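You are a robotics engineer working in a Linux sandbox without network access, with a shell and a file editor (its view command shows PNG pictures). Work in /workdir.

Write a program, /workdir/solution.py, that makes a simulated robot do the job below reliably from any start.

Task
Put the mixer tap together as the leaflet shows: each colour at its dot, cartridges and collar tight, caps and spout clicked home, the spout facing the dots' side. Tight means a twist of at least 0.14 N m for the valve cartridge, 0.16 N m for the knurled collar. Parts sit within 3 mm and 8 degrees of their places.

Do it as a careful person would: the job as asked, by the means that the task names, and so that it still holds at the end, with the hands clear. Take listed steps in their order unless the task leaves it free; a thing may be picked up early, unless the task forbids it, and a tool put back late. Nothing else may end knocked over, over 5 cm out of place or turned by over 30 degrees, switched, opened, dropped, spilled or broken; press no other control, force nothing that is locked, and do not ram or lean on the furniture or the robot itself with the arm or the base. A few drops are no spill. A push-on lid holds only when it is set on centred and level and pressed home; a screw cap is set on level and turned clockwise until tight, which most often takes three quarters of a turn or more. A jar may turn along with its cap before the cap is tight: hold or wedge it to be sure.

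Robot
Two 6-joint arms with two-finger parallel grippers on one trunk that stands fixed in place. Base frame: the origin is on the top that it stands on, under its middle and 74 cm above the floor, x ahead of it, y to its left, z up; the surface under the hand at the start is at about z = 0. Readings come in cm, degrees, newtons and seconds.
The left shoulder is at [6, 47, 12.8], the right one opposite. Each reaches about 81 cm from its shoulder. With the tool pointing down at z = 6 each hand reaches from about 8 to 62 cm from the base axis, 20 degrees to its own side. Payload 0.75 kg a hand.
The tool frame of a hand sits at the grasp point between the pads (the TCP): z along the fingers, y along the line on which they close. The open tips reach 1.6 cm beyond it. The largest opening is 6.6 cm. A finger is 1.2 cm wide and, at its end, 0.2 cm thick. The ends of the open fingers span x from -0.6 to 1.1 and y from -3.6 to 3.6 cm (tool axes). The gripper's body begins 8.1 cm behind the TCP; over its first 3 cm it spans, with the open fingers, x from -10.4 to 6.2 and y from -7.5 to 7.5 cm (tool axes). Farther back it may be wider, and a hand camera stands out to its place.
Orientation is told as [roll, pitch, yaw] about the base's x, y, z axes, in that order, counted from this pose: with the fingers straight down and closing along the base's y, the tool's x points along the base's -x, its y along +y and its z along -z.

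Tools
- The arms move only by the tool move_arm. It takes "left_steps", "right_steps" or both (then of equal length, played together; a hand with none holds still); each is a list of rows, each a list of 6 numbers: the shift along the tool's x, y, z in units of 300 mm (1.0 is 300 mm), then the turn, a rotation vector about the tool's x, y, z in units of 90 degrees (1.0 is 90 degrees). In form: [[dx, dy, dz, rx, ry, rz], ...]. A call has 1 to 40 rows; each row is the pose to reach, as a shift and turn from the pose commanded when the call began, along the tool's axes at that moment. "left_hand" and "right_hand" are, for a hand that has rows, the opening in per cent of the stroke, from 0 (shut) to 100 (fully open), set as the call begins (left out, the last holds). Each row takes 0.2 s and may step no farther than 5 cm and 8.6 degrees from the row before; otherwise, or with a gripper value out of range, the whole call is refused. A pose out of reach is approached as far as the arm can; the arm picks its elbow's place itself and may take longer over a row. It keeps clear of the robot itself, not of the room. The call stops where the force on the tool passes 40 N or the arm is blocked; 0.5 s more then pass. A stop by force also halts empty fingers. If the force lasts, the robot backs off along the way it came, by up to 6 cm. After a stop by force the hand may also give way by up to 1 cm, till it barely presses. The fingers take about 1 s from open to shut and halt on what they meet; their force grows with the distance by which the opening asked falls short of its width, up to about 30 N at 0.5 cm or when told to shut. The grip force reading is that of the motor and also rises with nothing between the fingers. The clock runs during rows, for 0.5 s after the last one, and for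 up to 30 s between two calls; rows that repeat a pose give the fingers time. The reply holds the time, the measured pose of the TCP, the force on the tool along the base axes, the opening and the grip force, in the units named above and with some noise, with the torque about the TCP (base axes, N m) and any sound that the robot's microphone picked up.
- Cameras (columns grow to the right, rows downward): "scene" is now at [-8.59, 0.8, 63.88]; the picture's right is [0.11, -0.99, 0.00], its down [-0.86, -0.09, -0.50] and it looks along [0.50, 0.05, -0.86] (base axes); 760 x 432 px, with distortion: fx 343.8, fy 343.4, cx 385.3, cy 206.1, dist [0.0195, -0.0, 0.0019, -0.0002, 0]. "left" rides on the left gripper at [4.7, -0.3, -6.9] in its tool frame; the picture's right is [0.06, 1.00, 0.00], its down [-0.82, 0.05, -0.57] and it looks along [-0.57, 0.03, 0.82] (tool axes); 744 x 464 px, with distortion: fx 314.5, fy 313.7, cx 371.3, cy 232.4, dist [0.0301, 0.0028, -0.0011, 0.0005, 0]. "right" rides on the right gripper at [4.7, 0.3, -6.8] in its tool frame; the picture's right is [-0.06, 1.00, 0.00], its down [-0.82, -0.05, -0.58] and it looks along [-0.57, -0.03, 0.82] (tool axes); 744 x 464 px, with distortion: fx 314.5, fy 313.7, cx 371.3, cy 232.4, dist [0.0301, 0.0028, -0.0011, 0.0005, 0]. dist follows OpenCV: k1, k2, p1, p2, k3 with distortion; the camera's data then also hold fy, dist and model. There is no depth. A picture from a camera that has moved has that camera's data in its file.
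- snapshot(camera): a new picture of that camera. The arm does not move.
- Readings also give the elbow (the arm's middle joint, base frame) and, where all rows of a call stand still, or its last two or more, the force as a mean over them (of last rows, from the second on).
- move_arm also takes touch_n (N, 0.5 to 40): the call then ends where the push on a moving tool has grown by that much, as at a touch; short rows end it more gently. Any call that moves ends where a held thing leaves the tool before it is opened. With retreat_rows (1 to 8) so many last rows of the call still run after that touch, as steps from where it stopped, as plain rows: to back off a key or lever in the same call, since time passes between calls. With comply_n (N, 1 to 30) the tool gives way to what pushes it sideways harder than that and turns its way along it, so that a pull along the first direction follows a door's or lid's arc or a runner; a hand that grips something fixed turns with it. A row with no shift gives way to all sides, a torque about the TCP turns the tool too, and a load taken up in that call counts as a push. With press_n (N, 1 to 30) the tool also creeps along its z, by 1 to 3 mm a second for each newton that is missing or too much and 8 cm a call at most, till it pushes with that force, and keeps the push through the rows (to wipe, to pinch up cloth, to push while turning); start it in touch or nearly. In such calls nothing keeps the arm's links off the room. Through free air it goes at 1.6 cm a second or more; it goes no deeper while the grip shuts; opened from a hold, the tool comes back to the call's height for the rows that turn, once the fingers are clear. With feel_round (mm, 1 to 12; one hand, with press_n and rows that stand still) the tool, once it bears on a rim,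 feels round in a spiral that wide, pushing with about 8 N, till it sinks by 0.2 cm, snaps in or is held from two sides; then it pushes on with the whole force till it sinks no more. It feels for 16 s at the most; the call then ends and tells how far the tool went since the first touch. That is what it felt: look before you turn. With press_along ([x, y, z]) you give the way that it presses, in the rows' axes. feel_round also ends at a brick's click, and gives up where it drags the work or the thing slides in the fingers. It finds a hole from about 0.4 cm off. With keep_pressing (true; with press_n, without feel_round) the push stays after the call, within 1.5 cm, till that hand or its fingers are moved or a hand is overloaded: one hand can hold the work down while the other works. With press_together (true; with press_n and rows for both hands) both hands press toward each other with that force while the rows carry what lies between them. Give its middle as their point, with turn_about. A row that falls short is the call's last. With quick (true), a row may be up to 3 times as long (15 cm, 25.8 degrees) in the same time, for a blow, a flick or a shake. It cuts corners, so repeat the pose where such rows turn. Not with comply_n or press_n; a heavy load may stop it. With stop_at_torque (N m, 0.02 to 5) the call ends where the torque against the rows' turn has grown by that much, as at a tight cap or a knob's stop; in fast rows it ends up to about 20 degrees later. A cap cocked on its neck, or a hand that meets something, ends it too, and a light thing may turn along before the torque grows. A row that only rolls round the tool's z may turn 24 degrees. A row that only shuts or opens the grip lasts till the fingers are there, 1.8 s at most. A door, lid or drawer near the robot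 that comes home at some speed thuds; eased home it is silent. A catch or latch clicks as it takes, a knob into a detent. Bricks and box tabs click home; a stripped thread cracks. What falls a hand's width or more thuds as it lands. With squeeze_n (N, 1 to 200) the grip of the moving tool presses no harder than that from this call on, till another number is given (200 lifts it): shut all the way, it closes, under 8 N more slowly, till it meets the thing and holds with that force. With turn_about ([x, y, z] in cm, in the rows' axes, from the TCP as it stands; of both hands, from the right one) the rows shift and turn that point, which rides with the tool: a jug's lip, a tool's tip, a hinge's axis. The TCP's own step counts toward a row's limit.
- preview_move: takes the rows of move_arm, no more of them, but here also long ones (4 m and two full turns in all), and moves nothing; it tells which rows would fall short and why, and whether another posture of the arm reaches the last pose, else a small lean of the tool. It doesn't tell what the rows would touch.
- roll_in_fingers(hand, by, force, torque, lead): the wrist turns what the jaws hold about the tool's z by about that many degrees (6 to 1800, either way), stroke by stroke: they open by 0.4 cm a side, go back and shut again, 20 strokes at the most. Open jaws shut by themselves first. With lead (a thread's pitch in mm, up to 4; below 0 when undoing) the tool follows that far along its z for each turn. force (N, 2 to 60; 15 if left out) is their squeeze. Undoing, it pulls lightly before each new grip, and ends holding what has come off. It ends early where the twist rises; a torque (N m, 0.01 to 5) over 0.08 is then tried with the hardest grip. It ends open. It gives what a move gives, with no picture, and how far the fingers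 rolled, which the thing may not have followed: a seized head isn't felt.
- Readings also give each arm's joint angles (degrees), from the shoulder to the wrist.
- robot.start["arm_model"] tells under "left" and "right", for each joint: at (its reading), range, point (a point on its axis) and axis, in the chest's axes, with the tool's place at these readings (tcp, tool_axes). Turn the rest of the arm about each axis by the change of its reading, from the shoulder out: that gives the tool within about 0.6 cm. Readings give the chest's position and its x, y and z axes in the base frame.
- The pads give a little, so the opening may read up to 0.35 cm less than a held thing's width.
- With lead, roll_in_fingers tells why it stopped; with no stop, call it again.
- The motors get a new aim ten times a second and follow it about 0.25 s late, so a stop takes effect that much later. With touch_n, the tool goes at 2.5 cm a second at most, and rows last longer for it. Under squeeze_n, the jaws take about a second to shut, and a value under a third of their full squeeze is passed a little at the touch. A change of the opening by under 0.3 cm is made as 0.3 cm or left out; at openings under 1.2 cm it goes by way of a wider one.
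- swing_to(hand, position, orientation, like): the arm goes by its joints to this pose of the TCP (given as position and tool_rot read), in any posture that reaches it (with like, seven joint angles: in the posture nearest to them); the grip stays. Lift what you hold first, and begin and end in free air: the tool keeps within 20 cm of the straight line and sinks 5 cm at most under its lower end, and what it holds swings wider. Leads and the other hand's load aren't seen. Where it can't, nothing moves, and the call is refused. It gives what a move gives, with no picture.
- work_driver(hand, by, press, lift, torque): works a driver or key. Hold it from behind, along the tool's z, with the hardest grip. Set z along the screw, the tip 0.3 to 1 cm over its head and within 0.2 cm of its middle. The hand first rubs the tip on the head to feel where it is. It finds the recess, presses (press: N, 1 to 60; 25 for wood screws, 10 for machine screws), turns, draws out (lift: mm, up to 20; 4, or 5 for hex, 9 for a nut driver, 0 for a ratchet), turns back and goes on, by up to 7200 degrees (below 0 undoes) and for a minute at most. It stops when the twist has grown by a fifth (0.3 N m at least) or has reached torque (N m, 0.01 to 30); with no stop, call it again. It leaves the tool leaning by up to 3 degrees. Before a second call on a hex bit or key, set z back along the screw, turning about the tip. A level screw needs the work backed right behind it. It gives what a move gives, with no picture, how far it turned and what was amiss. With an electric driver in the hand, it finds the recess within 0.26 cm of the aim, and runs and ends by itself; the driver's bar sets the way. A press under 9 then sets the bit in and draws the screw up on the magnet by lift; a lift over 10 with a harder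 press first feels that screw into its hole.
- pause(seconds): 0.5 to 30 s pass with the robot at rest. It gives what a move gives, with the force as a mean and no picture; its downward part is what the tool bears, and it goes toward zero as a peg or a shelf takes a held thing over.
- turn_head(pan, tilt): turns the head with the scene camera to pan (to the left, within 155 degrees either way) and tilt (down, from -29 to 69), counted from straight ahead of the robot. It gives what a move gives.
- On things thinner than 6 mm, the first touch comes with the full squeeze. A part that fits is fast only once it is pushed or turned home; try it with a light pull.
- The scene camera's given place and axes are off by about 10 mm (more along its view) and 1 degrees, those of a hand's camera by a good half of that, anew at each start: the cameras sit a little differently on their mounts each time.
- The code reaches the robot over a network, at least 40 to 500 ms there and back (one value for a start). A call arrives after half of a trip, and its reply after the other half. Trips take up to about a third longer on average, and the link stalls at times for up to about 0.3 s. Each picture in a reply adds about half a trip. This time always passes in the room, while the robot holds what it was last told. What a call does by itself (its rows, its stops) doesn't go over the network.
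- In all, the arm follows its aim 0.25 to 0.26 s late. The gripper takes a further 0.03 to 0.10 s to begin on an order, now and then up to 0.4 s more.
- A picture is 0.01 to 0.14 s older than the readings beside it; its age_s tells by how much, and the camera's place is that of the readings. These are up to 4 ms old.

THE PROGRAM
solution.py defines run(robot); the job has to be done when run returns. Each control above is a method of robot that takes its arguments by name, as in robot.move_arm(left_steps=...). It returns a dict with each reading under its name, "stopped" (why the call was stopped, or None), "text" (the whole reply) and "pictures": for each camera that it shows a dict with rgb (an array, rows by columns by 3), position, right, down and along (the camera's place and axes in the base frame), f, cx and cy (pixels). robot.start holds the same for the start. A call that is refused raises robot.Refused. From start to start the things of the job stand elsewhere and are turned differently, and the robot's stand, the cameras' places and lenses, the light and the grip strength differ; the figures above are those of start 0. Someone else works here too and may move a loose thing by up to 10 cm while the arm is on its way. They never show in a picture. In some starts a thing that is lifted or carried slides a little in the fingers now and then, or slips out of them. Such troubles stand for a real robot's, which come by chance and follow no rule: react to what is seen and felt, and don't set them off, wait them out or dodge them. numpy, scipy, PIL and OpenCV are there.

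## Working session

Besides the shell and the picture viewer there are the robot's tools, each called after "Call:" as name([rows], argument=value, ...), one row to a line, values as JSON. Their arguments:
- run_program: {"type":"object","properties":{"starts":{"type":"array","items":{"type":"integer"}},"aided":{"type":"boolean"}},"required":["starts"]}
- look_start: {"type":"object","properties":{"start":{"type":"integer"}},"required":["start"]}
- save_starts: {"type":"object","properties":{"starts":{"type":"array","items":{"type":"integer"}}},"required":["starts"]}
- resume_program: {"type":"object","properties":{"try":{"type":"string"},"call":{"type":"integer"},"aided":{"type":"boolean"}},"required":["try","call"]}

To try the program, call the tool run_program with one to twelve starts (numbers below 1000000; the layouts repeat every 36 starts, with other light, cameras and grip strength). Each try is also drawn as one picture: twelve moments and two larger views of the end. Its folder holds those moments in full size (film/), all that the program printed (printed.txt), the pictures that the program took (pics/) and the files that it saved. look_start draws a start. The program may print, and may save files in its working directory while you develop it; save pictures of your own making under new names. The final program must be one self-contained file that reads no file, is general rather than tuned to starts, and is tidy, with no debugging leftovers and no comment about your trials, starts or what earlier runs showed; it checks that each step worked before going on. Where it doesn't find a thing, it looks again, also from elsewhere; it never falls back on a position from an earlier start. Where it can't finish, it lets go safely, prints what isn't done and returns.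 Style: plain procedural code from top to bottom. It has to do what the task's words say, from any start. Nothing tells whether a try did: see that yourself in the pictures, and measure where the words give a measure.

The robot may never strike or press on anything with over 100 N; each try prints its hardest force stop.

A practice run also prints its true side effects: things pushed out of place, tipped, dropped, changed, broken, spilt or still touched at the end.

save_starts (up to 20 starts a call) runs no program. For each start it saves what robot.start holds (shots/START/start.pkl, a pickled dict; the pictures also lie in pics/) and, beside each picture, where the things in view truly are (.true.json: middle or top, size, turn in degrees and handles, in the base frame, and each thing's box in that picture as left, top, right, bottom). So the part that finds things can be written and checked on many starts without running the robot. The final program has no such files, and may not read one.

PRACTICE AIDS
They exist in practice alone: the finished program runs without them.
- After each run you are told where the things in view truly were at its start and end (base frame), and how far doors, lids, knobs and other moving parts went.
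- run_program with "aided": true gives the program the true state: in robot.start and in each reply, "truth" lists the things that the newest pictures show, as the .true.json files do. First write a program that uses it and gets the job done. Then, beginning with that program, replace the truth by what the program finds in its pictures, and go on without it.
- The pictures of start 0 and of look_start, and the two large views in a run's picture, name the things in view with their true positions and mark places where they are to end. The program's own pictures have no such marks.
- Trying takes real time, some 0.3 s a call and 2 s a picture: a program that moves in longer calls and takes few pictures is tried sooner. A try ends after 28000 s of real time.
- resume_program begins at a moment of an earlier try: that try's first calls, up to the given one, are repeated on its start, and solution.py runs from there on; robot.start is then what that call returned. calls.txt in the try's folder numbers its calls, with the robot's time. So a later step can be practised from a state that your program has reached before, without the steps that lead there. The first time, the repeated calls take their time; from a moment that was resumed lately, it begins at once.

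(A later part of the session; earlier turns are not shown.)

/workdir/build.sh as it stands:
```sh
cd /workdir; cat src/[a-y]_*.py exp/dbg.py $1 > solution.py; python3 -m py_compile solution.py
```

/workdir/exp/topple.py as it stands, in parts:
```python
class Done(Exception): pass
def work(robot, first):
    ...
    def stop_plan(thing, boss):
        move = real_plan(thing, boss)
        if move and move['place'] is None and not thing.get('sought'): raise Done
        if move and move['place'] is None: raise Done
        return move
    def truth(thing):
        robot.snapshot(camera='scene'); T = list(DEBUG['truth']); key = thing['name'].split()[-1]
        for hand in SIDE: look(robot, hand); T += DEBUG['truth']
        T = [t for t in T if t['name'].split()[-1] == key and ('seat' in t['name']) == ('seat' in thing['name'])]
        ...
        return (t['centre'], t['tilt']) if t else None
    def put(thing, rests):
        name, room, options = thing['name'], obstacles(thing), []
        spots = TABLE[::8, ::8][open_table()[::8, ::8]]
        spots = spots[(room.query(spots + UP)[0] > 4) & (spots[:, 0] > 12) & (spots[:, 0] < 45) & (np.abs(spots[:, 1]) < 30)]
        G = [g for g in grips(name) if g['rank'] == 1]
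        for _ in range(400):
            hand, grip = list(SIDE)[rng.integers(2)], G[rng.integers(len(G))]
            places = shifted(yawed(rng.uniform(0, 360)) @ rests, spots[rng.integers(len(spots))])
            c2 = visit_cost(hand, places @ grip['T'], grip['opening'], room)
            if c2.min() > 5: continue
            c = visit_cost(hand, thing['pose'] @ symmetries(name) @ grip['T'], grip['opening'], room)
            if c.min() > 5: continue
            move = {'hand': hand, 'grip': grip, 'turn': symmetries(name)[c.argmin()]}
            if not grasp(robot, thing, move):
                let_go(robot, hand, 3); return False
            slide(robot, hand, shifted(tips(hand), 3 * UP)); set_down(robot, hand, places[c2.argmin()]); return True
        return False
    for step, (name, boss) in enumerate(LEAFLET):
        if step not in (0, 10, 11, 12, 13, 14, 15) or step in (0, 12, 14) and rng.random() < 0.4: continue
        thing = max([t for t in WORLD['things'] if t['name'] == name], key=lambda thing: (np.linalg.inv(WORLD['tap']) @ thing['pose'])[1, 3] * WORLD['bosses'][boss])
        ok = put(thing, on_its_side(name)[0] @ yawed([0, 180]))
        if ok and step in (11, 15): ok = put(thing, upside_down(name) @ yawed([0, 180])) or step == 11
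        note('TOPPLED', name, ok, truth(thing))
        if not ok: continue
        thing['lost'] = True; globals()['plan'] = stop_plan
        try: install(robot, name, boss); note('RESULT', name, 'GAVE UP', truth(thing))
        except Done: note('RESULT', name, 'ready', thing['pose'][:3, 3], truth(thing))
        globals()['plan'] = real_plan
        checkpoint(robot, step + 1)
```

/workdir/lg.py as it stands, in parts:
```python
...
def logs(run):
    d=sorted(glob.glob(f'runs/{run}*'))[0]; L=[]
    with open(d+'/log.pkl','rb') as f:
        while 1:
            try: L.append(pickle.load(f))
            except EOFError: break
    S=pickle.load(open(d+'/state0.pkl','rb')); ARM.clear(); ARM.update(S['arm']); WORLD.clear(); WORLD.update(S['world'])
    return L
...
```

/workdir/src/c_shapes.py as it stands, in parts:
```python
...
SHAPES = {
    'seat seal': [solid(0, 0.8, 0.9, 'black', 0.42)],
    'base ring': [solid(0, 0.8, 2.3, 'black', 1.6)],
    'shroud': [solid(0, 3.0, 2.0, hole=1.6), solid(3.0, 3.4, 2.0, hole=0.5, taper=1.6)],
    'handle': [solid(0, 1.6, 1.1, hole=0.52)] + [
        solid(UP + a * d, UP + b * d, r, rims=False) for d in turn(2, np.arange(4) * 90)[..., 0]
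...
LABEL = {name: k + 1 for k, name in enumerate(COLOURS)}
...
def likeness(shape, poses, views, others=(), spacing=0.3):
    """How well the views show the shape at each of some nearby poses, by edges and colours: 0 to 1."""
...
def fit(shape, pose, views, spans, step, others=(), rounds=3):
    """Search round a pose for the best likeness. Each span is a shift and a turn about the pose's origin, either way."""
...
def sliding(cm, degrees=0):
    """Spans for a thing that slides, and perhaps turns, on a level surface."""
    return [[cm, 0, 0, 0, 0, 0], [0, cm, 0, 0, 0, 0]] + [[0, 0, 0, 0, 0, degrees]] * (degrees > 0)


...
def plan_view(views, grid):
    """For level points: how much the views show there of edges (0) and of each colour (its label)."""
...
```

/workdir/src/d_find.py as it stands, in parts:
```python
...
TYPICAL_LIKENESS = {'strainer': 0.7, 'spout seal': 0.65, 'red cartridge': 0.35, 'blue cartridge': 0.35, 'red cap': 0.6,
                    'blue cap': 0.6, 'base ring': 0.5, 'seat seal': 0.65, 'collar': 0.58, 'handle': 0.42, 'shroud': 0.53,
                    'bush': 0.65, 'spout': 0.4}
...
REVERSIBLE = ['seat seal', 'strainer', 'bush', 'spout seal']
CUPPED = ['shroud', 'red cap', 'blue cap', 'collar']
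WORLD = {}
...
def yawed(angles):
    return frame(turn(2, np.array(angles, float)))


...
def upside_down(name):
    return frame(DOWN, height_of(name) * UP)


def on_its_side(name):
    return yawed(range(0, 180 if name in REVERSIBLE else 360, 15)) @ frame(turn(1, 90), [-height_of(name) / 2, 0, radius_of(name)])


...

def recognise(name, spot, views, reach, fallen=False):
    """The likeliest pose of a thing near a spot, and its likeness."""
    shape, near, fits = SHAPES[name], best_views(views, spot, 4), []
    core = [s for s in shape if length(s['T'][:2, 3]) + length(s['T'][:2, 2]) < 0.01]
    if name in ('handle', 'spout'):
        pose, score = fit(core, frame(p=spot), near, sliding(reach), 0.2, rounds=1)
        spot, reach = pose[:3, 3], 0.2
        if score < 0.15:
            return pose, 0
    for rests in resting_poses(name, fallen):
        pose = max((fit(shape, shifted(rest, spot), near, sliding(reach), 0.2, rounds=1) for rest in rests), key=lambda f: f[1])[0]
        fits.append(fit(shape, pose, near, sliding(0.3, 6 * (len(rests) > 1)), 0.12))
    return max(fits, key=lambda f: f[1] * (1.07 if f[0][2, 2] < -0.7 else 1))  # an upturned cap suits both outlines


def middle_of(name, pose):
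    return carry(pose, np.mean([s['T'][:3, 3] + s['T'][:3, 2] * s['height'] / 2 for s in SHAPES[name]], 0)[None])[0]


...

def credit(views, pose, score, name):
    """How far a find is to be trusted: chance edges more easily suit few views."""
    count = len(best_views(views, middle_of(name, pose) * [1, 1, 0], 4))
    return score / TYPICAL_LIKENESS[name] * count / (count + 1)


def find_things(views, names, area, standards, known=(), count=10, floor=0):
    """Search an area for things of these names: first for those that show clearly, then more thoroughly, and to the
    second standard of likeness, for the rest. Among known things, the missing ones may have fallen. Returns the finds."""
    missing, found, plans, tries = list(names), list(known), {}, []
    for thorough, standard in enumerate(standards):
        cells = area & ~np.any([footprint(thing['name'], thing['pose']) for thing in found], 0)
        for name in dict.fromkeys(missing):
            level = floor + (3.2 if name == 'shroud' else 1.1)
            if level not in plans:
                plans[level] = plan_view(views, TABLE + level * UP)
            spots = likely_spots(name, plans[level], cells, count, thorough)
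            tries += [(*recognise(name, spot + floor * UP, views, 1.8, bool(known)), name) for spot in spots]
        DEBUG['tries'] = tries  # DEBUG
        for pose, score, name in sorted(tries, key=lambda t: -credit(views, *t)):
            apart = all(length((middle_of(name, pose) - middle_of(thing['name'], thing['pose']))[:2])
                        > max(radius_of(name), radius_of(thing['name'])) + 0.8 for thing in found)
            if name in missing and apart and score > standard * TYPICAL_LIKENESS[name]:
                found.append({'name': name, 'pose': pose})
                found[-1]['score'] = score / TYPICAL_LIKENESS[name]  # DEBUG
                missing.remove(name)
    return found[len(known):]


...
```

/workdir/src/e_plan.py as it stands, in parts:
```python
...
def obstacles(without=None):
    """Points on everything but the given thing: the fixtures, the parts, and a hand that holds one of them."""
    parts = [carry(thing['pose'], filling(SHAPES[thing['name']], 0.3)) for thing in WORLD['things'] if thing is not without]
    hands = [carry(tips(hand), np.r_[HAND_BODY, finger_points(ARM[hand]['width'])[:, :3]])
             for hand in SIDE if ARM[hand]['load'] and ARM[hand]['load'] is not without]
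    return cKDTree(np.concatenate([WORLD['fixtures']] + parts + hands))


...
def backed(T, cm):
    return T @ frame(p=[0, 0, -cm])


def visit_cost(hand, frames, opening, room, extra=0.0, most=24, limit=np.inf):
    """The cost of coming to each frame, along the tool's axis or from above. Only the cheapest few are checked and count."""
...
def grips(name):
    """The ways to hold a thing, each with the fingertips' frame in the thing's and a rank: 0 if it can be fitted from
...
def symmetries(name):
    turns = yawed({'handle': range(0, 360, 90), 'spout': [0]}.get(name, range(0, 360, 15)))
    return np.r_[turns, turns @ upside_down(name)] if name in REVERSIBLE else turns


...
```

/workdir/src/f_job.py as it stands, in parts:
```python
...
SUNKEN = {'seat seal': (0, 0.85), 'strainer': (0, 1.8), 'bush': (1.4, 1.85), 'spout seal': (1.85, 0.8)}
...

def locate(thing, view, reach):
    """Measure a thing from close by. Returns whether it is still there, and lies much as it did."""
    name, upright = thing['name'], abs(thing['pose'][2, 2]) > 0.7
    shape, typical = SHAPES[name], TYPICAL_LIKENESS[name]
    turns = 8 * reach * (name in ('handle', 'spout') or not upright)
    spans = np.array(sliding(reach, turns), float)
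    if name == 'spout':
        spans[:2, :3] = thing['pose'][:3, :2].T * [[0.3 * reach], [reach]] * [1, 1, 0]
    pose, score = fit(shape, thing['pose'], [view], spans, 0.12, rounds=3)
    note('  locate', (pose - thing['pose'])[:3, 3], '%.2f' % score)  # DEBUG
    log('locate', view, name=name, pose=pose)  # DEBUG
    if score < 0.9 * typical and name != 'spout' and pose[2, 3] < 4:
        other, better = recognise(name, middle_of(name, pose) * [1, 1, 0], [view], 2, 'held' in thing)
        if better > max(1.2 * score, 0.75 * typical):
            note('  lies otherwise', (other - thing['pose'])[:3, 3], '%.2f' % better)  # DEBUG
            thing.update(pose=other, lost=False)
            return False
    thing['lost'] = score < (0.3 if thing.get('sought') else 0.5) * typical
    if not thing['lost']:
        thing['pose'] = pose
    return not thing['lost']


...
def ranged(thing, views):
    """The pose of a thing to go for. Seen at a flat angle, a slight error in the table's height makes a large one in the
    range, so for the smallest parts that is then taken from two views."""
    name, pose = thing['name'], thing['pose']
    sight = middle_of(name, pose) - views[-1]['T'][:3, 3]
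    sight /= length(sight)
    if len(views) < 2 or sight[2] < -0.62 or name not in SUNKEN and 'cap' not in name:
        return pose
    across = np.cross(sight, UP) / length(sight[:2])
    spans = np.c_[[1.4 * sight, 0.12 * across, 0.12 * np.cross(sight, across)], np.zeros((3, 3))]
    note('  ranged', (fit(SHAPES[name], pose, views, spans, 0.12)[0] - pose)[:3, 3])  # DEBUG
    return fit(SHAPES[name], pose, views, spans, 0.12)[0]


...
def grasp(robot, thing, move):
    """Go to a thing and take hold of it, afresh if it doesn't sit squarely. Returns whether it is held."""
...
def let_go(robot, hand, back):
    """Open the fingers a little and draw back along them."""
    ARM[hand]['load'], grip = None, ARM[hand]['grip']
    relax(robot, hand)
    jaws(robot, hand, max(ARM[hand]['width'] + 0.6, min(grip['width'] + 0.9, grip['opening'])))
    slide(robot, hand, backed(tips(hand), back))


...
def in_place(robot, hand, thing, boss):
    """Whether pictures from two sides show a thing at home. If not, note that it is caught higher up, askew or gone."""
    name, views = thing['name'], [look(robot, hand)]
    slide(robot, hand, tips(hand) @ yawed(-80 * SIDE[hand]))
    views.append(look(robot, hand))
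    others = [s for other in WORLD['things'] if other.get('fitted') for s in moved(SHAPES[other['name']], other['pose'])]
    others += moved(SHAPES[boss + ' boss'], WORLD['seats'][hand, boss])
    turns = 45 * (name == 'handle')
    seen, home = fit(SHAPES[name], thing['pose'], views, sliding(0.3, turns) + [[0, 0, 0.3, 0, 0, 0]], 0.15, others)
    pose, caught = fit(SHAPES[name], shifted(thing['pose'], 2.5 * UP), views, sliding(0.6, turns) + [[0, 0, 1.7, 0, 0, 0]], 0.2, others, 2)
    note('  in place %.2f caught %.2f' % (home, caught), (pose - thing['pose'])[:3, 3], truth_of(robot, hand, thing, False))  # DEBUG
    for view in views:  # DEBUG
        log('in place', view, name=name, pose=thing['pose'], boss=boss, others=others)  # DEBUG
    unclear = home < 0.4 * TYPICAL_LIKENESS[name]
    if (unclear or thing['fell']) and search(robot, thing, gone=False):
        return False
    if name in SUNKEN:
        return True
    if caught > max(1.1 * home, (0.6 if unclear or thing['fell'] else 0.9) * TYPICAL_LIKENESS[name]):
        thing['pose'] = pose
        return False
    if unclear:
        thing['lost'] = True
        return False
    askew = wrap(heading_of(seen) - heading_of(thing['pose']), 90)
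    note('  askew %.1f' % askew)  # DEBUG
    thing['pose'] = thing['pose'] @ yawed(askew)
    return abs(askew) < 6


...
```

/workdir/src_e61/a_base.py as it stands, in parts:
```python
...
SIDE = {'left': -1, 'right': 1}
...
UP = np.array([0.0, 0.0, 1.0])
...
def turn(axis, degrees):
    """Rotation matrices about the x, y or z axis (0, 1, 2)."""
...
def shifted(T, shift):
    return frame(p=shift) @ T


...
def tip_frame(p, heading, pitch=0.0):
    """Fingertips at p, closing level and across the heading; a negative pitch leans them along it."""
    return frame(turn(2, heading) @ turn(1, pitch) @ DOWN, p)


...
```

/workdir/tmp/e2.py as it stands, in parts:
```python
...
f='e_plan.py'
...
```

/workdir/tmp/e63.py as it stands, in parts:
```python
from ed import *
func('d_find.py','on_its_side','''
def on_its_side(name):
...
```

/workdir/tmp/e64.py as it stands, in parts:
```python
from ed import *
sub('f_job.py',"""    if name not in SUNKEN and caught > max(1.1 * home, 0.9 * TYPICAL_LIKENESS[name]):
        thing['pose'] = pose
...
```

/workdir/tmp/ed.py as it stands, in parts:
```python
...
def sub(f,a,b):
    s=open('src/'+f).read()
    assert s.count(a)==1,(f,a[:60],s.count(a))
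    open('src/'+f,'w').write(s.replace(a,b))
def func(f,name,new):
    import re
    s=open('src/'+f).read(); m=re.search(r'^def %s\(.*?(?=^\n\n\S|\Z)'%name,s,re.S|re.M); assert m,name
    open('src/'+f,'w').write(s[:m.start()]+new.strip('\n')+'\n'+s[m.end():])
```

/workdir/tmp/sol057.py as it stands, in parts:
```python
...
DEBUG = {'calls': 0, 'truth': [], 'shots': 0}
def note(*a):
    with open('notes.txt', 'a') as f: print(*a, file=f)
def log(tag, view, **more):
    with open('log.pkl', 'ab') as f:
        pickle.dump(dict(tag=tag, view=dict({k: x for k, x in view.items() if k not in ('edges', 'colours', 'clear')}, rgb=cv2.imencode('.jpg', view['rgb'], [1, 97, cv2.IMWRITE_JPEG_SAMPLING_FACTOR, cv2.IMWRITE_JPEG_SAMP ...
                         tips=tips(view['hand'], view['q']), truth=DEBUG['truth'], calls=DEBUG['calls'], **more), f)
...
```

```bash
cd /workdir && cat > tmp/e65.py <<'EOF'
from ed import *
sub('d_find.py',"""CUPPED = [""","""SMALL = REVERSIBLE + ['red cap', 'blue cap']
CUPPED = [""")
sub('d_find.py',"def recognise(name","""def rated(name, pose, score):
    \"\"\"A pose with its likeness as a share of the usual one. That is lower for a small part on its side, in its own shade;
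    and an upturned cap suits the upright outline as well as its own.\"\"\"
    allowance = 0.93 if pose[2, 2] < -0.7 else 0.72 if pose[2, 2] < 0.7 and name in SMALL else 1
    return pose, score / (allowance * TYPICAL_LIKENESS.get(name, 1))


def recognise(name""")
sub('d_find.py',"near a spot, and its likeness.","near a spot, and its rating.")
sub('d_find.py',"fits.append(fit(shape, pose, near, sliding(0.3, 6 * (len(rests) > 1)), 0.12))","fits.append(rated(name, *fit(shape, pose, near, sliding(0.3, 6 * (len(rests) > 1)), 0.12)))")
sub('d_find.py',"key=lambda f: f[1] * (1.07 if f[0][2, 2] < -0.7 else 1))  # an upturned cap suits both outlines","key=lambda f: f[1])")
sub('d_find.py',"def credit(views, pose, score, name):","def credit(views, pose, rating, name):")
sub('d_find.py',"return score / TYPICAL_LIKENESS[name] * count","return rating * count")
sub('d_find.py',"for pose, score, name in sorted(tries","for pose, rating, name in sorted(tries")
sub('d_find.py',"score > standard * TYPICAL_LIKENESS[name]:","rating > standard:")
sub('d_find.py',"= score / TYPICAL_LIKENESS[name]  # DEBUG","= rating  # DEBUG")
sub('d_find.py',"second standard of likeness, for the rest","second standard, for the rest")
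func('f_job.py','locate','''
def locate(thing, view, reach):
    """Measure a thing from close by. Returns whether it is still there, and lies much as it did."""
    name, upright, handled = thing['name'], abs(thing['pose'][2, 2]) > 0.7, 'held' in thing
    turns = 8 * reach * (name in ('handle', 'spout') or not upright)
    spans = np.array(sliding(reach, turns), float)
    if name == 'spout':
        spans[:2, :3] = thing['pose'][:3, :2].T * [[0.3 * reach], [reach]] * [1, 1, 0]
    pose, rating = rated(name, *fit(SHAPES[name], thing['pose'], [view], spans, 0.12, rounds=3))
    note('  locate', (pose - thing['pose'])[:3, 3], '%.2f' % rating)  # DEBUG
    log('locate', view, name=name, pose=pose)  # DEBUG
    if rating < 0.9 and name != 'spout' and pose[2, 3] < 4:
        other, better = recognise(name, middle_of(name, pose) * [1, 1, 0], [view], 2, handled)
        if better > max(1.2 * rating, 0.5 if handled and name in SMALL else 0.75):
            note('  lies otherwise', (other - thing['pose'])[:3, 3], 'up %.1f' % other[2, 2], '%.2f' % better)  # DEBUG
            thing.update(pose=other, lost=False)
            return False
    thing['lost'] = rating < (0.3 if thing.get('sought') else 0.5)
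    if not thing['lost']:
        thing['pose'] = pose
    return not thing['lost']
''')
sub('f_job.py',"sight[2] < -0.62 or name not in SUNKEN and 'cap' not in name:","sight[2] < -0.62 or name not in SMALL:")
sub('f_job.py',"""    unclear = home < 0.4 * TYPICAL_LIKENESS[name]
""","""    unclear = home < 0.4 * TYPICAL_LIKENESS[name]
    if name == 'shroud':  # it hides the cartridge's coloured ring
        ring = thing['pose'][:3, 3] + 3 * UP + 0.9 * turn(2, np.arange(0, 360, 20))[None, :, :, 0]
        unclear |= plan_view(views, ring)[..., LABEL[boss]].mean() > 0.3
""")
EOF
PYTHONPATH=tmp python3 tmp/e65.py
python3 - <<'EOF'
s=open('/workdir/exp/topple.py').read()
s=s.replace("def put(thing, rests):","def put(thing, rests, lo=35, hi=55):").replace("if g['rank'] == 1]","if g['rank'] == 1 and lo <= np.degrees(np.arccos(-g['T'][2, 2])) + 0.1 <= hi + 1]").replace("upside_down(name) @ yawed([0, 180]))","upside_down(name) @ yawed([0, 180]), 125, 145)")
s=s.replace("if step not in (0, 10, 11, 12, 13, 14, 15) or step in (0, 12, 14) and rng.random() < 0.4: continue","if step not in (0, 10, 11, 15): continue")
s=s.replace("if move and move['place'] is None and not thing.get('sought'): raise Done\n        if move and move['place'] is None: raise Done","if move and move['place'] is None:\n            if not grasp(robot, thing, move):\n                if not thing.get('lost'): let_go(robot, move['hand'], 3)\n                note('  FAILED at the end'); return stop_plan(thing, boss) if not thing.get('lost') else None\n            let_go(robot, move['hand'], 3); raise Done")
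open('/workdir/exp/topple.py','w').write(s)
EOF
sh build.sh exp/topple.py
```

```text
(no output)
```

Call:
run_program(starts=[10,11,12,14], aided=true)

```text
start 10: the program ran to its end; ended at 634 s after 302 calls; force stops 0; side effects: none; picture: runs/064_start10/film.png
truly, at the start (base frame, cm): seat seal middle [44.0, 4.6, 0.4], turned -106.0 degrees; base ring middle [25.4, 16.5, 0.4], turned 70.0 degrees; valve shroud middle [10.2, 9.0, 1.7], turned 98.0 degrees; cross handle middle [22.8, 34.8, 0.8], turned 157.0 degrees; seat seal middle [17.1, -11.9, 0.4], turned -167.0 degrees; base ring middle [21.9, -5.9, 0.4], turned -67.0 degrees; valve shroud middle [37.5, -14.5, 1.7], turned -76.0 degrees; cross handle middle [33.5, -24.7, 0.8], turned -93.0 degrees; flow strainer middle [48.5, 2.4, 0.4], turned 149.0 degrees; spout bush middle [21.5, -16.9, 0.7], turned -99.0 degrees; spout seal middle [31.2, 50.8, 0.4], turned 162.0 degrees; valve cartridge middle [48.7, 27.8, 1.4], turned -110.0 degrees; index cap middle [15.7, -18.6, 0.6], turned 78.0 degrees; valve cartridge middle [48.2, 42.1, 1.4], turned -58.0 degrees; index cap middle [19.7, 24.2, 0.6], turned -169.0 degrees; knurled collar middle [38.7, 39.9, 0.9], turned 106.0 degrees
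truly, at the end (base frame, cm): seat seal middle [43.6, -5.3, 0.4], turned -109.0 degrees; base ring middle [25.4, 16.5, 0.4], turned 70.0 degrees; valve shroud middle [10.2, 9.0, 1.7], turned 98.0 degrees; cross handle middle [22.8, 34.8, 0.8], turned 157.0 degrees; seat seal middle [17.1, -11.9, 0.4], turned -167.0 degrees; base ring middle [21.9, -5.9, 0.4], turned -67.0 degrees; valve shroud middle [37.5, -14.5, 1.7], turned -76.0 degrees; cross handle middle [33.5, -24.7, 0.8], turned -93.0 degrees; flow strainer middle [48.5, 2.4, 0.4], turned 149.0 degrees; spout bush middle [21.5, -16.9, 0.7], turned -99.0 degrees; valve cartridge middle [48.7, 27.8, 1.4], turned -110.0 degrees; index cap middle [32.7, 25.6, 0.6], turned 98.0 degrees; valve cartridge middle [48.2, 42.1, 1.4], turned -58.0 degrees; index cap middle [44.7, -10.1, 0.6], turned -94.0 degrees; knurled collar middle [14.0, 18.8, 2.2], turned -8.0 degrees; tap spout middle [45.0, -23.4, 7.7], turned 0.0 degrees

start 11: the program ran to its end; ended at 830 s after 426 calls; force stops 0; side effects: none; picture: runs/064_start11/film.png
truly, at the start (base frame, cm): seat seal middle [18.0, 13.8, 0.4], turned 168.0 degrees; base ring middle [20.4, 45.8, 0.4], turned -176.0 degrees; valve shroud middle [49.3, 15.9, 1.7], turned 160.0 degrees; cross handle middle [10.9, 26.6, 0.8], turned -100.0 degrees; seat seal middle [38.8, -16.4, 0.4], turned -142.0 degrees; base ring middle [24.7, -9.2, 0.4], turned -149.0 degrees; valve shroud middle [17.2, -10.5, 1.7], turned 113.0 degrees; cross handle middle [37.0, -34.7, 0.8], turned -7.0 degrees; flow strainer middle [18.9, -3.0, 0.4], turned -92.0 degrees; spout bush middle [32.6, -24.5, 0.7], turned -134.0 degrees; spout seal middle [37.9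, 34.1, 0.4], turned 150.0 degrees; valve cartridge middle [41.0, 13.8, 1.4], turned -119.0 degrees; index cap middle [24.4, -19.8, 0.6], turned -109.0 degrees; valve cartridge middle [50.7, 23.0, 1.4], turned -95.0 degrees; index cap middle [28.0, 20.6, 0.6], turned 144.0 degrees; knurled collar middle [36.5, 28.1, 0.9], turned -1.0 degrees
truly, at the end (base frame, cm): seat seal middle [18.0, 13.8, 0.4], turned 168.0 degrees; base ring middle [20.4, 45.8, 0.4], turned -176.0 degrees; valve shroud middle [49.3, 15.9, 1.7], turned 160.0 degrees; cross handle middle [10.9, 26.6, 0.8], turned -100.0 degrees; seat seal middle [38.8, -16.4, 0.4], turned -142.0 degrees; base ring middle [24.7, -9.2, 0.4], turned -149.0 degrees; valve shroud middle [17.2, -10.5, 1.7], turned 113.0 degrees; cross handle middle [37.0, -34.7, 0.8], turned -7.0 degrees; flow strainer middle [18.9, -3.0, 0.4], turned -92.0 degrees; spout bush middle [32.6, -24.5, 0.7], turned -134.0 degrees; index cap middle [22.9, 1.5, 0.6], turned 90.0 degrees; valve cartridge middle [50.7, 23.0, 1.4], turned -95.0 degrees; index cap middle [25.2, -19.6, 0.6], turned 163.0 degrees; knurled collar middle [20.6, -17.5, 2.1], turned -16.0 degrees; tap spout middle [45.0, -23.4, 7.7], turned 0.0 degrees; mixer tap leaflet middle [63.4, 3.0, 13.3], turned -90.0 degrees

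start 12: the program ran to its end; ended at 674 s after 361 calls; force stops 0; side effects: none; picture: runs/064_start12/film.png
truly, at the start (base frame, cm): seat seal middle [14.0, 9.3, 0.4], turned -15.0 degrees; base ring middle [-2.7, 30.6, 0.4], turned 141.0 degrees; valve shroud middle [8.0, 7.4, 1.7], turned -11.0 degrees; cross handle middle [25.0, 35.5, 0.8], turned 15.0 degrees; seat seal middle [37.6, -11.6, 0.4], turned 120.0 degrees; base ring middle [21.3, -20.4, 0.4], turned -83.0 degrees; valve shroud middle [33.3, -33.6, 1.7], turned -3.0 degrees; cross handle middle [11.5, -22.9, 0.8], turned 72.0 degrees; flow strainer middle [0.2, 20.4, 0.4], turned -159.0 degrees; spout bush middle [11.0, -12.8, 0.7], turned 118.0 degrees; spout seal middle [39.5, -3.2, 0.4], turned -156.0 degrees; valve cartridge middle [39.7, 8.0, 1.4], turned 135.0 degrees; index cap middle [27.9, -27.0, 0.6], turned -5.0 degrees; valve cartridge middle [48.9, 33.0, 1.4], turned -32.0 degrees; index cap middle [18.0, 10.2, 0.6], turned -14.0 degrees; knurled collar middle [29.4, 26.0, 0.9], turned -78.0 degrees
truly, at the end (base frame, cm): seat seal middle [18.3, 30.0, 0.4], turned -105.0 degrees; base ring middle [-2.7, 30.6, 0.4], turned 141.0 degrees; valve shroud middle [8.0, 7.4, 1.7], turned -11.0 degrees; cross handle middle [25.0, 35.5, 0.8], turned 15.0 degrees; seat seal middle [37.6, -11.6, 0.4], turned 120.0 degrees; base ring middle [21.3, -20.4, 0.4], turned -83.0 degrees; valve shroud middle [33.3, -33.6, 1.7], turned -3.0 degrees; cross handle middle [11.5, -22.9, 0.8], turned 72.0 degrees; flow strainer middle [0.2, 20.4, 0.4], turned -159.0 degrees; spout bush middle [11.0, -12.8, 0.7], turned 118.0 degrees; spout seal middle [39.5, -3.2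, 0.4], turned -156.0 degrees; valve cartridge middle [39.7, 8.0, 1.4], turned 135.0 degrees; index cap middle [14.9, -37.1, 0.9], turned 62.0 degrees; valve cartridge middle [48.9, 33.0, 1.4], turned -32.0 degrees; index cap middle [41.9, -8.1, 0.6], turned -1.0 degrees; knurled collar middle [25.4, 18.3, 2.2], turned -170.0 degrees

start 14: the program ran to its end; ended at 715 s after 357 calls; force stops 0; side effects: none; picture: runs/064_start14/film.png
truly, at the start (base frame, cm): seat seal middle [18.7, 19.5, 0.4], turned 24.0 degrees; base ring middle [-1.1, 22.7, 0.4], turned 176.0 degrees; valve shroud middle [33.8, -6.6, 1.7], turned 60.0 degrees; cross handle middle [11.8, 10.0, 0.8], turned -68.0 degrees; seat seal middle [36.0, -0.2, 0.4], turned -54.0 degrees; base ring middle [21.4, -29.9, 0.4], turned 150.0 degrees; valve shroud middle [13.0, -28.8, 1.7], turned 35.0 degrees; cross handle middle [21.8, -19.2, 0.8], turned -173.0 degrees; flow strainer middle [17.4, 42.4, 0.4], turned 79.0 degrees; spout bush middle [6.7, -4.7, 0.7], turned -101.0 degrees; spout seal middle [28.6, 20.8, 0.4], turned 166.0 degrees; valve cartridge middle [39.3, 15.8, 1.4], turned -20.0 degrees; index cap middle [14.6, -35.3, 0.6], turned 59.0 degrees; valve cartridge middle [24.1, 26.6, 1.4], turned 12.0 degrees; index cap middle [4.3, 12.0, 0.6], turned -78.0 degrees; knurled collar middle [43.8, 28.2, 0.9], turned 69.0 degrees
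truly, at the end (base frame, cm): seat seal middle [19.9, 32.7, 0.4], turned -43.0 degrees; base ring middle [-1.1, 22.7, 0.4], turned 176.0 degrees; valve shroud middle [33.8, -6.6, 1.7], turned 60.0 degrees; cross handle middle [11.8, 10.0, 0.8], turned -68.0 degrees; seat seal middle [36.0, -0.2, 0.4], turned -54.0 degrees; base ring middle [21.4, -29.9, 0.4], turned 150.0 degrees; valve shroud middle [13.0, -28.8, 1.7], turned 35.0 degrees; cross handle middle [21.8, -19.2, 0.8], turned -173.0 degrees; flow strainer middle [17.4, 42.4, 0.4], turned 79.0 degrees; spout bush middle [6.7, -4.7, 0.7], turned -101.0 degrees; spout seal middle [28.6, 20.8, 0.4], turned 166.0 degrees; valve cartridge middle [39.3, 15.8, 1.4], turned -20.0 degrees; index cap middle [14.6, -35.3, 0.6], turned 59.0 degrees; valve cartridge middle [24.1, 26.6, 1.4], turned 12.0 degrees; index cap middle [39.2, -5.3, 0.6], turned -20.0 degrees; knurled collar middle [18.8, 16.3, 2.2], turned 170.0 degrees
```

```bash
cd /workdir && for s in 10 11 12 14; do echo "#### $s"; grep -v "route\|^seat \(left\|right\)\|felt\|  at \|square\|in hand\|survey\|== step" runs/064_start$s/notes.txt | cut -c1-130 | awk '/TOPPLED/{p=1} p{print} /RESULT/||/TOPPLED.*False/{p=0}' | grep -v "  locate\|ranged\|shut" ; done; cat > t66.py <<'EOF'
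from lg import *
logs('064_start12'); name='collar'; room=obstacles()
lying=shifted(on_its_side(name),[25,18,0])
for g in grips(name):
    if g['rank']!=1: continue
    p=np.degrees(np.arctan2(g['T'][2,0],-g['T'][2,2]))
    a=min(visit_cost('left',l@symmetries(name)@g['T'],g['opening'],room).min() for l in lying[::3]) if abs(p)>100 else 0
    b=visit_cost('left',shifted(yawed(range(0,360,15))@upside_down(name),[25,18,0])@g['T'],g['opening'],room).min() if abs(p)>100 else 0
    if abs(p)>100: print('%.0f: %.1f %.1f |'%(p,a,b),end=' ')
EOF
python3 t66.py
```

```text
#### 10
TOPPLED seat seal False ([43.6, -5.3, 0.4], 0)
TOPPLED red cap True ([16.9, -19.9, 0.9], 90)
  found again [0.8  0.05 0.  ] up 0.0 0.89 6
red cap red left [ 16.12 -20.48] cost 9.7 head -118 pitch -50 w 1.8 ('relay', array([32.4, 25.6,  0. ]))
RESULT red cap ready [32.51 25.48  0.  ] ([32.7, 25.6, 0.6], 0)
TOPPLED blue cap True ([20.8, 8.9, 0.9], 90)
  found again [ 0.07 -0.02  0.  ] up 0.0 0.84 6
blue cap blue left [20.02  8.38] cost 9.8 head 39 pitch 35 w 1.8 ('relay', array([ 44.4, -10.4,   0. ]))
RESULT blue cap ready [ 44.2  -10.24   0.  ] ([44.7, -10.1, 0.6], 0)
TOPPLED collar False ([14.0, 18.8, 2.2], 97)
#### 11
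TOPPLED seat seal False ([18.0, 13.8, 0.4], 0)
TOPPLED red cap True ([18.1, 4.0, 0.9], 90)
  found again [ 0.03 -0.12  0.  ] up 0.0 1.00 6
red cap red right [17.68  4.36] cost 9.0 head 129 pitch -50 w 1.8 ('relay', array([22.8,  1.6,  0. ]))
RESULT red cap ready [22.78  1.57  0.  ] ([22.9, 1.5, 0.6], 0)
TOPPLED blue cap True ([15.9, 18.5, 0.9], 90)
  found again [ 0.22 -0.03  0.  ] up 0.0 0.89 6
blue cap blue left [15.5  17.86] cost 9.0 head -123 pitch -50 w 1.8 ('relay', array([ 25.2, -20. ,   0. ]))
  REGRIP
RESULT blue cap ready [ 25.21 -19.67   0.  ] ([25.2, -19.6, 0.6], 0)
TOPPLED collar False ([20.6, -17.5, 2.1], 90)
#### 12
TOPPLED seat seal True ([16.0, 20.6, 0.9], 90)
  found again [ 0.99 -0.34  0.  ] up 0.0 0.90 6
seat seal red left [16.2  20.56] cost 7.3 head 150 pitch -50 w 1.8 ('relay', array([18. , 30.4,  0. ]))
RESULT seat seal ready [18.16 30.23  0.  ] ([18.3, 30.0, 0.4], 0)
TOPPLED red cap True ([15.6, -30.2, 0.9], 90)
  found again [ 0.81 -0.34  0.  ] up 0.0 0.77 6
red cap red right [ 15.91 -29.61] cost 17.1 head 41 pitch 0 w 1.8 ('relay', array([42. , -8.6,  0.9]))
  FAILED [ 15.58 -29.82   5.65] 
  found again [-0.45 -7.63  0.  ] up 0.0 0.91 6
RESULT red cap GAVE UP ([14.9, -37.1, 0.9], 90)
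TOPPLED blue cap True ([22.7, 16.4, 0.9], 90)
  found again [-0.3  0.6  0. ] up 0.0 0.76 6
blue cap blue left [22.08 16.18] cost 8.3 head 43 pitch 40 w 1.8 ('relay', array([42., -8.,  0.]))
RESULT blue cap ready [41.85 -7.83  0.  ] ([41.9, -8.1, 0.6], 0)
TOPPLED collar False ([25.4, 18.3, 2.2], 90)
#### 14
TOPPLED seat seal True ([34.5, 6.6, 0.9], 90)
  found again [ 0.12 -0.01  0.  ] up 0.0 1.04 6
seat seal red left [34.78  6.01] cost 9.9 head 67 pitch 40 w 1.8 ('relay', array([49.2, 23.2,  0. ]))
seat seal red left [49.2 23.2] cost 4.9 head 105 pitch 20 w 1.8 ('relay', array([20.4, 32.8,  0. ]))
RESULT seat seal ready [20.45 32.66  0.  ] ([19.9, 32.7, 0.4], 0)
TOPPLED red cap False ([14.6, -35.3, 0.6], 0)
TOPPLED blue cap True ([17.8, 20.6, 0.9], 90)
  found again [ 0.56 -0.76 -0.9 ] up 1.0 0.85 6
blue cap blue left [18.06 20.36] cost 6.4 head -45 pitch 20 w 1.8 ('relay', array([32.4, -0.8,  0. ]))
  lies otherwise [-0.32  0.39  0.9 ] up 0.0 0.86
  FAILED [19.08 19.25  5.12] 
blue cap blue left [17.74 20.75] cost 13.0 head 148 pitch -50 w 1.8 ('relay', array([39.6, -5.6,  0. ]))
RESULT blue cap ready [39.51 -5.51  0.  ] ([39.2, -5.3, 0.6], 0)
TOPPLED collar False ([18.8, 16.3, 2.2], 90)
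-180: inf 0.0 | -175: inf 0.0 | -170: inf 0.0 | -165: inf 0.1 | -160: inf 0.2 | -155: inf 0.3 | -150: inf 0.6 | -145: 2.3 0.9 | -140: 2.0 1.2 | -135: 1.6 inf | -130: 1.3 inf | -125: 1.1 inf | -120: 0.8 inf | -115: 0.5 inf | -110: 0.2 inf | -105: 0.1 inf | 105: 0.1 inf | 110: 0.2 inf | 115: 0.3 inf | 120: 0.5 inf | 125: 0.7 5.2 | 130: 0.9 3.1 | 135: 3.3 1.8 | 140: inf 1.4 | 145: inf 1.1 | 150: inf 0.8 | 155: inf 0.5 | 160: inf 0.3 | 165: inf 0.1 | 170: inf 0.0 | 175: inf 0.0 | 
```

```bash
cd /workdir && python3 - <<'EOF'
s=open('/workdir/exp/topple.py').read()
s=s.replace("            if c2.min() > 5: continue\n","            if c2.min() > 5: continue\n            if lo < 90 and min(visit_cost(h, places[0] @ yawed([0, 180]) @ backed(tip_frame(0.5 * UP, 0, p), -0.3), grip['opening'], room).min() for h in SIDE for p in (-140, 130)) > 4: continue\n")
s=s.replace("range(400)","range(3000)").replace("step not in (0, 10, 11, 15)","step not in (11, 15)")
open('/workdir/exp/topple.py','w').write(s)
EOF
sh build.sh exp/topple.py
```

```text
(no output)
```

Call:
run_program(starts=[10,11,12,14], aided=true)

```text
start 10: the program ran to its end; ended at 812 s after 355 calls; force stops 0; side effects: none; picture: runs/065_start10/film.png
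truly, at the start (base frame, cm): seat seal middle [44.0, 4.6, 0.4], turned -106.0 degrees; base ring middle [25.4, 16.5, 0.4], turned 70.0 degrees; valve shroud middle [10.2, 9.0, 1.7], turned 98.0 degrees; cross handle middle [22.8, 34.8, 0.8], turned 157.0 degrees; seat seal middle [17.1, -11.9, 0.4], turned -167.0 degrees; base ring middle [21.9, -5.9, 0.4], turned -67.0 degrees; valve shroud middle [37.5, -14.5, 1.7], turned -76.0 degrees; cross handle middle [33.5, -24.7, 0.8], turned -93.0 degrees; flow strainer middle [48.5, 2.4, 0.4], turned 149.0 degrees; spout bush middle [21.5, -16.9, 0.7], turned -99.0 degrees; spout seal middle [31.2, 50.8, 0.4], turned 162.0 degrees; valve cartridge middle [48.7, 27.8, 1.4], turned -110.0 degrees; index cap middle [15.7, -18.6, 0.6], turned 78.0 degrees; valve cartridge middle [48.2, 42.1, 1.4], turned -58.0 degrees; index cap middle [19.7, 24.2, 0.6], turned -169.0 degrees; knurled collar middle [38.7, 39.9, 0.9], turned 106.0 degrees
truly, at the end (base frame, cm): seat seal middle [44.0, 4.6, 0.4], turned -106.0 degrees; base ring middle [25.4, 16.5, 0.4], turned 70.0 degrees; valve shroud middle [10.2, 9.0, 1.7], turned 98.0 degrees; cross handle middle [22.8, 34.8, 0.8], turned 157.0 degrees; seat seal middle [17.1, -11.9, 0.4], turned -167.0 degrees; base ring middle [21.9, -5.9, 0.4], turned -67.0 degrees; valve shroud middle [37.5, -14.5, 1.7], turned -76.0 degrees; cross handle middle [33.5, -24.7, 0.8], turned -93.0 degrees; flow strainer middle [48.5, 2.4, 0.4], turned 149.0 degrees; spout bush middle [21.5, -16.9, 0.7], turned -99.0 degrees; spout seal middle [31.2, 50.8, 0.4], turned 162.0 degrees; valve cartridge middle [48.7, 27.8, 1.4], turned -110.0 degrees; index cap middle [15.7, -18.6, 0.6], turned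 78.0 degrees; valve cartridge middle [48.2, 42.1, 1.4], turned -58.0 degrees; index cap middle [25.3, -0.6, 0.6], turned 77.0 degrees; knurled collar middle [35.0, 25.9, 0.9], turned 75.0 degrees

start 11: the program ran to its end; ended at 872 s after 424 calls; force stops 0; side effects: none; picture: runs/065_start11/film.png
truly, at the start (base frame, cm): seat seal middle [18.0, 13.8, 0.4], turned 168.0 degrees; base ring middle [20.4, 45.8, 0.4], turned -176.0 degrees; valve shroud middle [49.3, 15.9, 1.7], turned 160.0 degrees; cross handle middle [10.9, 26.6, 0.8], turned -100.0 degrees; seat seal middle [38.8, -16.4, 0.4], turned -142.0 degrees; base ring middle [24.7, -9.2, 0.4], turned -149.0 degrees; valve shroud middle [17.2, -10.5, 1.7], turned 113.0 degrees; cross handle middle [37.0, -34.7, 0.8], turned -7.0 degrees; flow strainer middle [18.9, -3.0, 0.4], turned -92.0 degrees; spout bush middle [32.6, -24.5, 0.7], turned -134.0 degrees; spout seal middle [37.9, 34.1, 0.4], turned 150.0 degrees; valve cartridge middle [41.0, 13.8, 1.4], turned -119.0 degrees; index cap middle [24.4, -19.8, 0.6], turned -109.0 degrees; valve cartridge middle [50.7, 23.0, 1.4], turned -95.0 degrees; index cap middle [28.0, 20.6, 0.6], turned 144.0 degrees; knurled collar middle [36.5, 28.1, 0.9], turned -1.0 degrees
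truly, at the end (base frame, cm): seat seal middle [18.0, 13.8, 0.4], turned 168.0 degrees; base ring middle [20.4, 45.8, 0.4], turned -176.0 degrees; valve shroud middle [49.3, 15.9, 1.7], turned 160.0 degrees; cross handle middle [10.9, 26.6, 0.8], turned -100.0 degrees; seat seal middle [38.8, -16.4, 0.4], turned -142.0 degrees; base ring middle [24.7, -9.2, 0.4], turned -149.0 degrees; valve shroud middle [17.2, -10.5, 1.7], turned 113.0 degrees; cross handle middle [37.0, -34.7, 0.8], turned -7.0 degrees; flow strainer middle [18.9, -3.0, 0.4], turned -92.0 degrees; spout bush middle [32.6, -24.5, 0.7], turned -134.0 degrees; spout seal middle [37.9, 34.1, 0.4], turned 150.0 degrees; valve cartridge middle [41.0, 13.8, 1.4], turned -119.0 degrees; index cap middle [24.4, -19.8, 0.6], turned -109.0 degrees; valve cartridge middle [50.7, 23.0, 1.4], turned -95.0 degrees; index cap middle [22.9, -15.1, 0.6], turned 7.0 degrees; knurled collar middle [20.6, 32.6, 0.9], turned 90.0 degrees

start 12: the program ran to its end; ended at 702 s after 357 calls; force stops 0; side effects: none; picture: runs/065_start12/film.png
truly, at the start (base frame, cm): seat seal middle [14.0, 9.3, 0.4], turned -15.0 degrees; base ring middle [-2.7, 30.6, 0.4], turned 141.0 degrees; valve shroud middle [8.0, 7.4, 1.7], turned -11.0 degrees; cross handle middle [25.0, 35.5, 0.8], turned 15.0 degrees; seat seal middle [37.6, -11.6, 0.4], turned 120.0 degrees; base ring middle [21.3, -20.4, 0.4], turned -83.0 degrees; valve shroud middle [33.3, -33.6, 1.7], turned -3.0 degrees; cross handle middle [11.5, -22.9, 0.8], turned 72.0 degrees; flow strainer middle [0.2, 20.4, 0.4], turned -159.0 degrees; spout bush middle [11.0, -12.8, 0.7], turned 118.0 degrees; spout seal middle [39.5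, -3.2, 0.4], turned -156.0 degrees; valve cartridge middle [39.7, 8.0, 1.4], turned 135.0 degrees; index cap middle [27.9, -27.0, 0.6], turned -5.0 degrees; valve cartridge middle [48.9, 33.0, 1.4], turned -32.0 degrees; index cap middle [18.0, 10.2, 0.6], turned -14.0 degrees; knurled collar middle [29.4, 26.0, 0.9], turned -78.0 degrees
truly, at the end (base frame, cm): seat seal middle [14.0, 9.3, 0.4], turned -15.0 degrees; base ring middle [-2.7, 30.6, 0.4], turned 141.0 degrees; valve shroud middle [8.0, 7.4, 1.7], turned -11.0 degrees; cross handle middle [25.0, 35.5, 0.8], turned 15.0 degrees; seat seal middle [37.6, -11.6, 0.4], turned 120.0 degrees; base ring middle [21.3, -20.4, 0.4], turned -83.0 degrees; valve shroud middle [33.3, -33.6, 1.7], turned -3.0 degrees; cross handle middle [11.5, -22.9, 0.8], turned 72.0 degrees; flow strainer middle [0.2, 20.4, 0.4], turned -159.0 degrees; spout bush middle [11.0, -12.8, 0.7], turned 118.0 degrees; spout seal middle [39.5, -3.2, 0.4], turned -156.0 degrees; valve cartridge middle [39.7, 8.0, 1.4], turned 135.0 degrees; index cap middle [27.9, -27.0, 0.6], turned -5.0 degrees; valve cartridge middle [48.9, 33.0, 1.4], turned -32.0 degrees; index cap middle [41.8, -8.2, 0.6], turned 123.0 degrees; knurled collar middle [30.5, 22.8, 0.9], turned 105.0 degrees

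start 14: the program ran to its end; ended at 525 s after 250 calls; force stops 0; side effects: none; picture: runs/065_start14/film.png
truly, at the start (base frame, cm): seat seal middle [18.7, 19.5, 0.4], turned 24.0 degrees; base ring middle [-1.1, 22.7, 0.4], turned 176.0 degrees; valve shroud middle [33.8, -6.6, 1.7], turned 60.0 degrees; cross handle middle [11.8, 10.0, 0.8], turned -68.0 degrees; seat seal middle [36.0, -0.2, 0.4], turned -54.0 degrees; base ring middle [21.4, -29.9, 0.4], turned 150.0 degrees; valve shroud middle [13.0, -28.8, 1.7], turned 35.0 degrees; cross handle middle [21.8, -19.2, 0.8], turned -173.0 degrees; flow strainer middle [17.4, 42.4, 0.4], turned 79.0 degrees; spout bush middle [6.7, -4.7, 0.7], turned -101.0 degrees; spout seal middle [28.6, 20.8, 0.4], turned 166.0 degrees; valve cartridge middle [39.3, 15.8, 1.4], turned -20.0 degrees; index cap middle [14.6, -35.3, 0.6], turned 59.0 degrees; valve cartridge middle [24.1, 26.6, 1.4], turned 12.0 degrees; index cap middle [4.3, 12.0, 0.6], turned -78.0 degrees; knurled collar middle [43.8, 28.2, 0.9], turned 69.0 degrees
truly, at the end (base frame, cm): seat seal middle [18.7, 19.5, 0.4], turned 24.0 degrees; base ring middle [-1.1, 22.7, 0.4], turned 176.0 degrees; valve shroud middle [33.8, -6.6, 1.7], turned 60.0 degrees; cross handle middle [11.8, 10.0, 0.8], turned -68.0 degrees; seat seal middle [36.0, -0.2, 0.4], turned -54.0 degrees; base ring middle [21.4, -29.9, 0.4], turned 150.0 degrees; valve shroud middle [13.0, -28.8, 1.7], turned 35.0 degrees; cross handle middle [21.8, -19.2, 0.8], turned -173.0 degrees; flow strainer middle [17.4, 42.4, 0.4], turned 79.0 degrees; spout bush middle [6.7, -4.7, 0.7], turned -101.0 degrees; spout seal middle [28.6, 20.8,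 0.4], turned 166.0 degrees; valve cartridge middle [39.3, 15.8, 1.4], turned -20.0 degrees; index cap middle [14.6, -35.3, 0.6], turned 59.0 degrees; valve cartridge middle [24.1, 26.6, 1.4], turned 12.0 degrees; index cap middle [4.3, 12.0, 0.6], turned -78.0 degrees; knurled collar middle [24.8, 35.3, 0.9], turned -1.0 degrees
```

```bash
cd /workdir && for s in 10 11 12 14; do echo "#### $s"; grep -v "route\|^seat \(left\|right\)\|felt\|  at \|square\|in hand\|survey\|== step" runs/065_start$s/notes.txt | cut -c1-130 | awk '/TOPPLED/{p=1} p{print} /RESULT/||/TOPPLED.*False/{p=0}' | grep -v "  locate\|ranged\|shut" ; done
```

```text
#### 10
TOPPLED blue cap True ([29.3, 22.4, 0.6], 180)
  found again [0.15 0.13 0.3 ] up -1.0 1.43 6
blue cap blue left [28.96 22.22] cost 16.9 head -135 pitch -50 w 1.8 ('relay', array([29.7 , 25.08,  0.9 ]))
  lies otherwise [-0.2  -0.09 -0.3 ] up 0.0 0.73
  FAILED [29.89 23.12  1.87] 
blue cap blue left [28.69 22.  ] cost 11.3 head 36 pitch 35 w 1.8 ('relay', array([ 44.4, -10.4,   0. ]))
  lies otherwise [0.27 0.29 0.3 ] up -1.0 1.47
  FAILED [31.62 24.1   4.94] 
blue cap blue left [28.96 22.29] cost 20.9 head -180 pitch -50 w 1.8 ('relay', array([29.7 , 25.08,  0.9 ]))
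  lies otherwise [-0.24 -0.08 -0.3 ] up 0.0 1.07
  FAILED [32.54 22.05  3.67] 
blue cap blue left [28.73 22.21] cost 15.1 head 3 pitch 35 w 1.8 ('relay', array([ 44.4, -10.4,   0. ]))
  lies otherwise [0.28 0.08 0.3 ] up -1.0 1.47
  FAILED [32.32 22.35  4.8 ] 
blue cap blue left [29.01 22.28] cost 24.9 head -90 pitch -50 w 1.8 ('relay', array([29.7 , 25.08,  0.9 ]))
  lies otherwise [ 0.12 -1.18 -1.2 ] up 1.0 0.54
  FAILED [29.06 23.5   2.02] 
blue cap blue left [29.2  20.88] cost 8.9 head -45 pitch 0 w 1.8 ('relay', array([25.2, -0.8,  0. ]))
RESULT blue cap ready [25.2  -0.66  0.  ] ([25.3, -0.6, 0.6], 180)
TOPPLED collar True ([30.2, 28.2, 0.9], 180)
  found again [-0.04  0.02  0.  ] up -1.0 1.05 6
collar middle left [29.96 28.02] cost 16.9 head -120 pitch -45 w 4.4 ('relay', array([29.55, 24.82,  2.2 ]))
collar middle left [29.55 24.82] cost 7.0 head 60 pitch 45 w 4.4 ('relay', array([34.8, 25.6,  0. ]))
RESULT collar ready [34.77 25.77  0.  ] ([35.0, 25.9, 0.9], 0)
#### 11
TOPPLED blue cap True ([25.9, 17.4, 0.9], 90)
  found again [3.7  7.68 0.  ] up 0.0 0.77 6
blue cap blue left [26.4  17.07] cost 12.6 head 150 pitch 35 w 1.8 ('relay', array([ 22.8, -15.2,   0. ]))
RESULT blue cap ready [ 22.82 -15.04   0.  ] ([22.9, -15.1, 0.6], 0)
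TOPPLED collar True ([22.9, 18.4, 0.9], 180)
  found again [ 0.1  -0.06  0.  ] up -1.0 1.14 6
collar middle left [22.9  18.34] cost 16.8 head -135 pitch -45 w 4.4 ('relay', array([37.98, 26.05,  2.2 ]))
collar middle left [37.98 26.05] cost 6.8 head 30 pitch -50 w 4.4 ('relay', array([20.4, 32.8,  0. ]))
RESULT collar ready [20.53 32.66  0.  ] ([20.6, 32.6, 0.9], 0)
#### 12
TOPPLED blue cap True ([23.1, 15.7, 0.6], 180)
  found again [ 0.07 -0.07  0.  ] up -1.0 1.32 6
blue cap blue left [22.87 15.93] cost 17.8 head -165 pitch -50 w 1.8 ('relay', array([32.1 , 32.28,  0.9 ]))
  lies otherwise [-0.14  0.   -0.3 ] up 0.0 0.80
  FAILED [24.42 16.19  2.05] 
blue cap blue left [22.77 15.92] cost 11.6 head 12 pitch 35 w 1.8 ('relay', array([ 42. , -10.4,   0. ]))
  lies otherwise [-0.02  0.08  0.3 ] up -1.0 1.38
  FAILED [26.32 16.59  4.76] 
blue cap blue left [22.75 16.  ] cost 22.3 head -90 pitch -50 w 1.8 ('relay', array([32.1 , 32.28,  0.9 ]))
  lies otherwise [ 0.02 -1.16 -1.2 ] up 1.0 0.53
  FAILED [22.88 17.53  1.75] 
blue cap blue left [22.91 14.87] cost 9.3 head -120 pitch -30 w 1.8 ('relay', array([42., -8.,  0.]))
RESULT blue cap ready [41.79 -7.65  0.  ] ([41.8, -8.2, 0.6], 180)
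TOPPLED collar True None
  found again [0.05 0.32 0.  ] up -1.0 1.02 6
collar middle left [25.25 25.92] cost 16.9 head -45 pitch 35 w 4.4 ('relay', array([31.95, 24.82,  2.2 ]))
collar middle left [31.95 24.82] cost 7.7 head -120 pitch -50 w 4.4 ('relay', array([30. , 23.2,  0. ]))
RESULT collar ready [30.14 23.11  0.  ] ([30.5, 22.8, 0.9], 0)
#### 14
TOPPLED blue cap False ([4.3, 12.0, 0.6], 0)
TOPPLED collar True ([39.3, 4.1, 0.9], 180)
  found again [ 0.06 -0.14  0.  ] up -1.0 1.08 6
collar middle left [39.66  3.86] cost 17.3 head 105 pitch 35 w 4.4 ('relay', array([44.85, 33.58,  2.2 ]))
collar middle left [44.85 33.58] cost 6.8 head 60 pitch -50 w 4.4 ('relay', array([25.2, 35.2,  0. ]))
RESULT collar ready [25.26 35.18  0.  ] ([24.8, 35.3, 0.9], 0)
```

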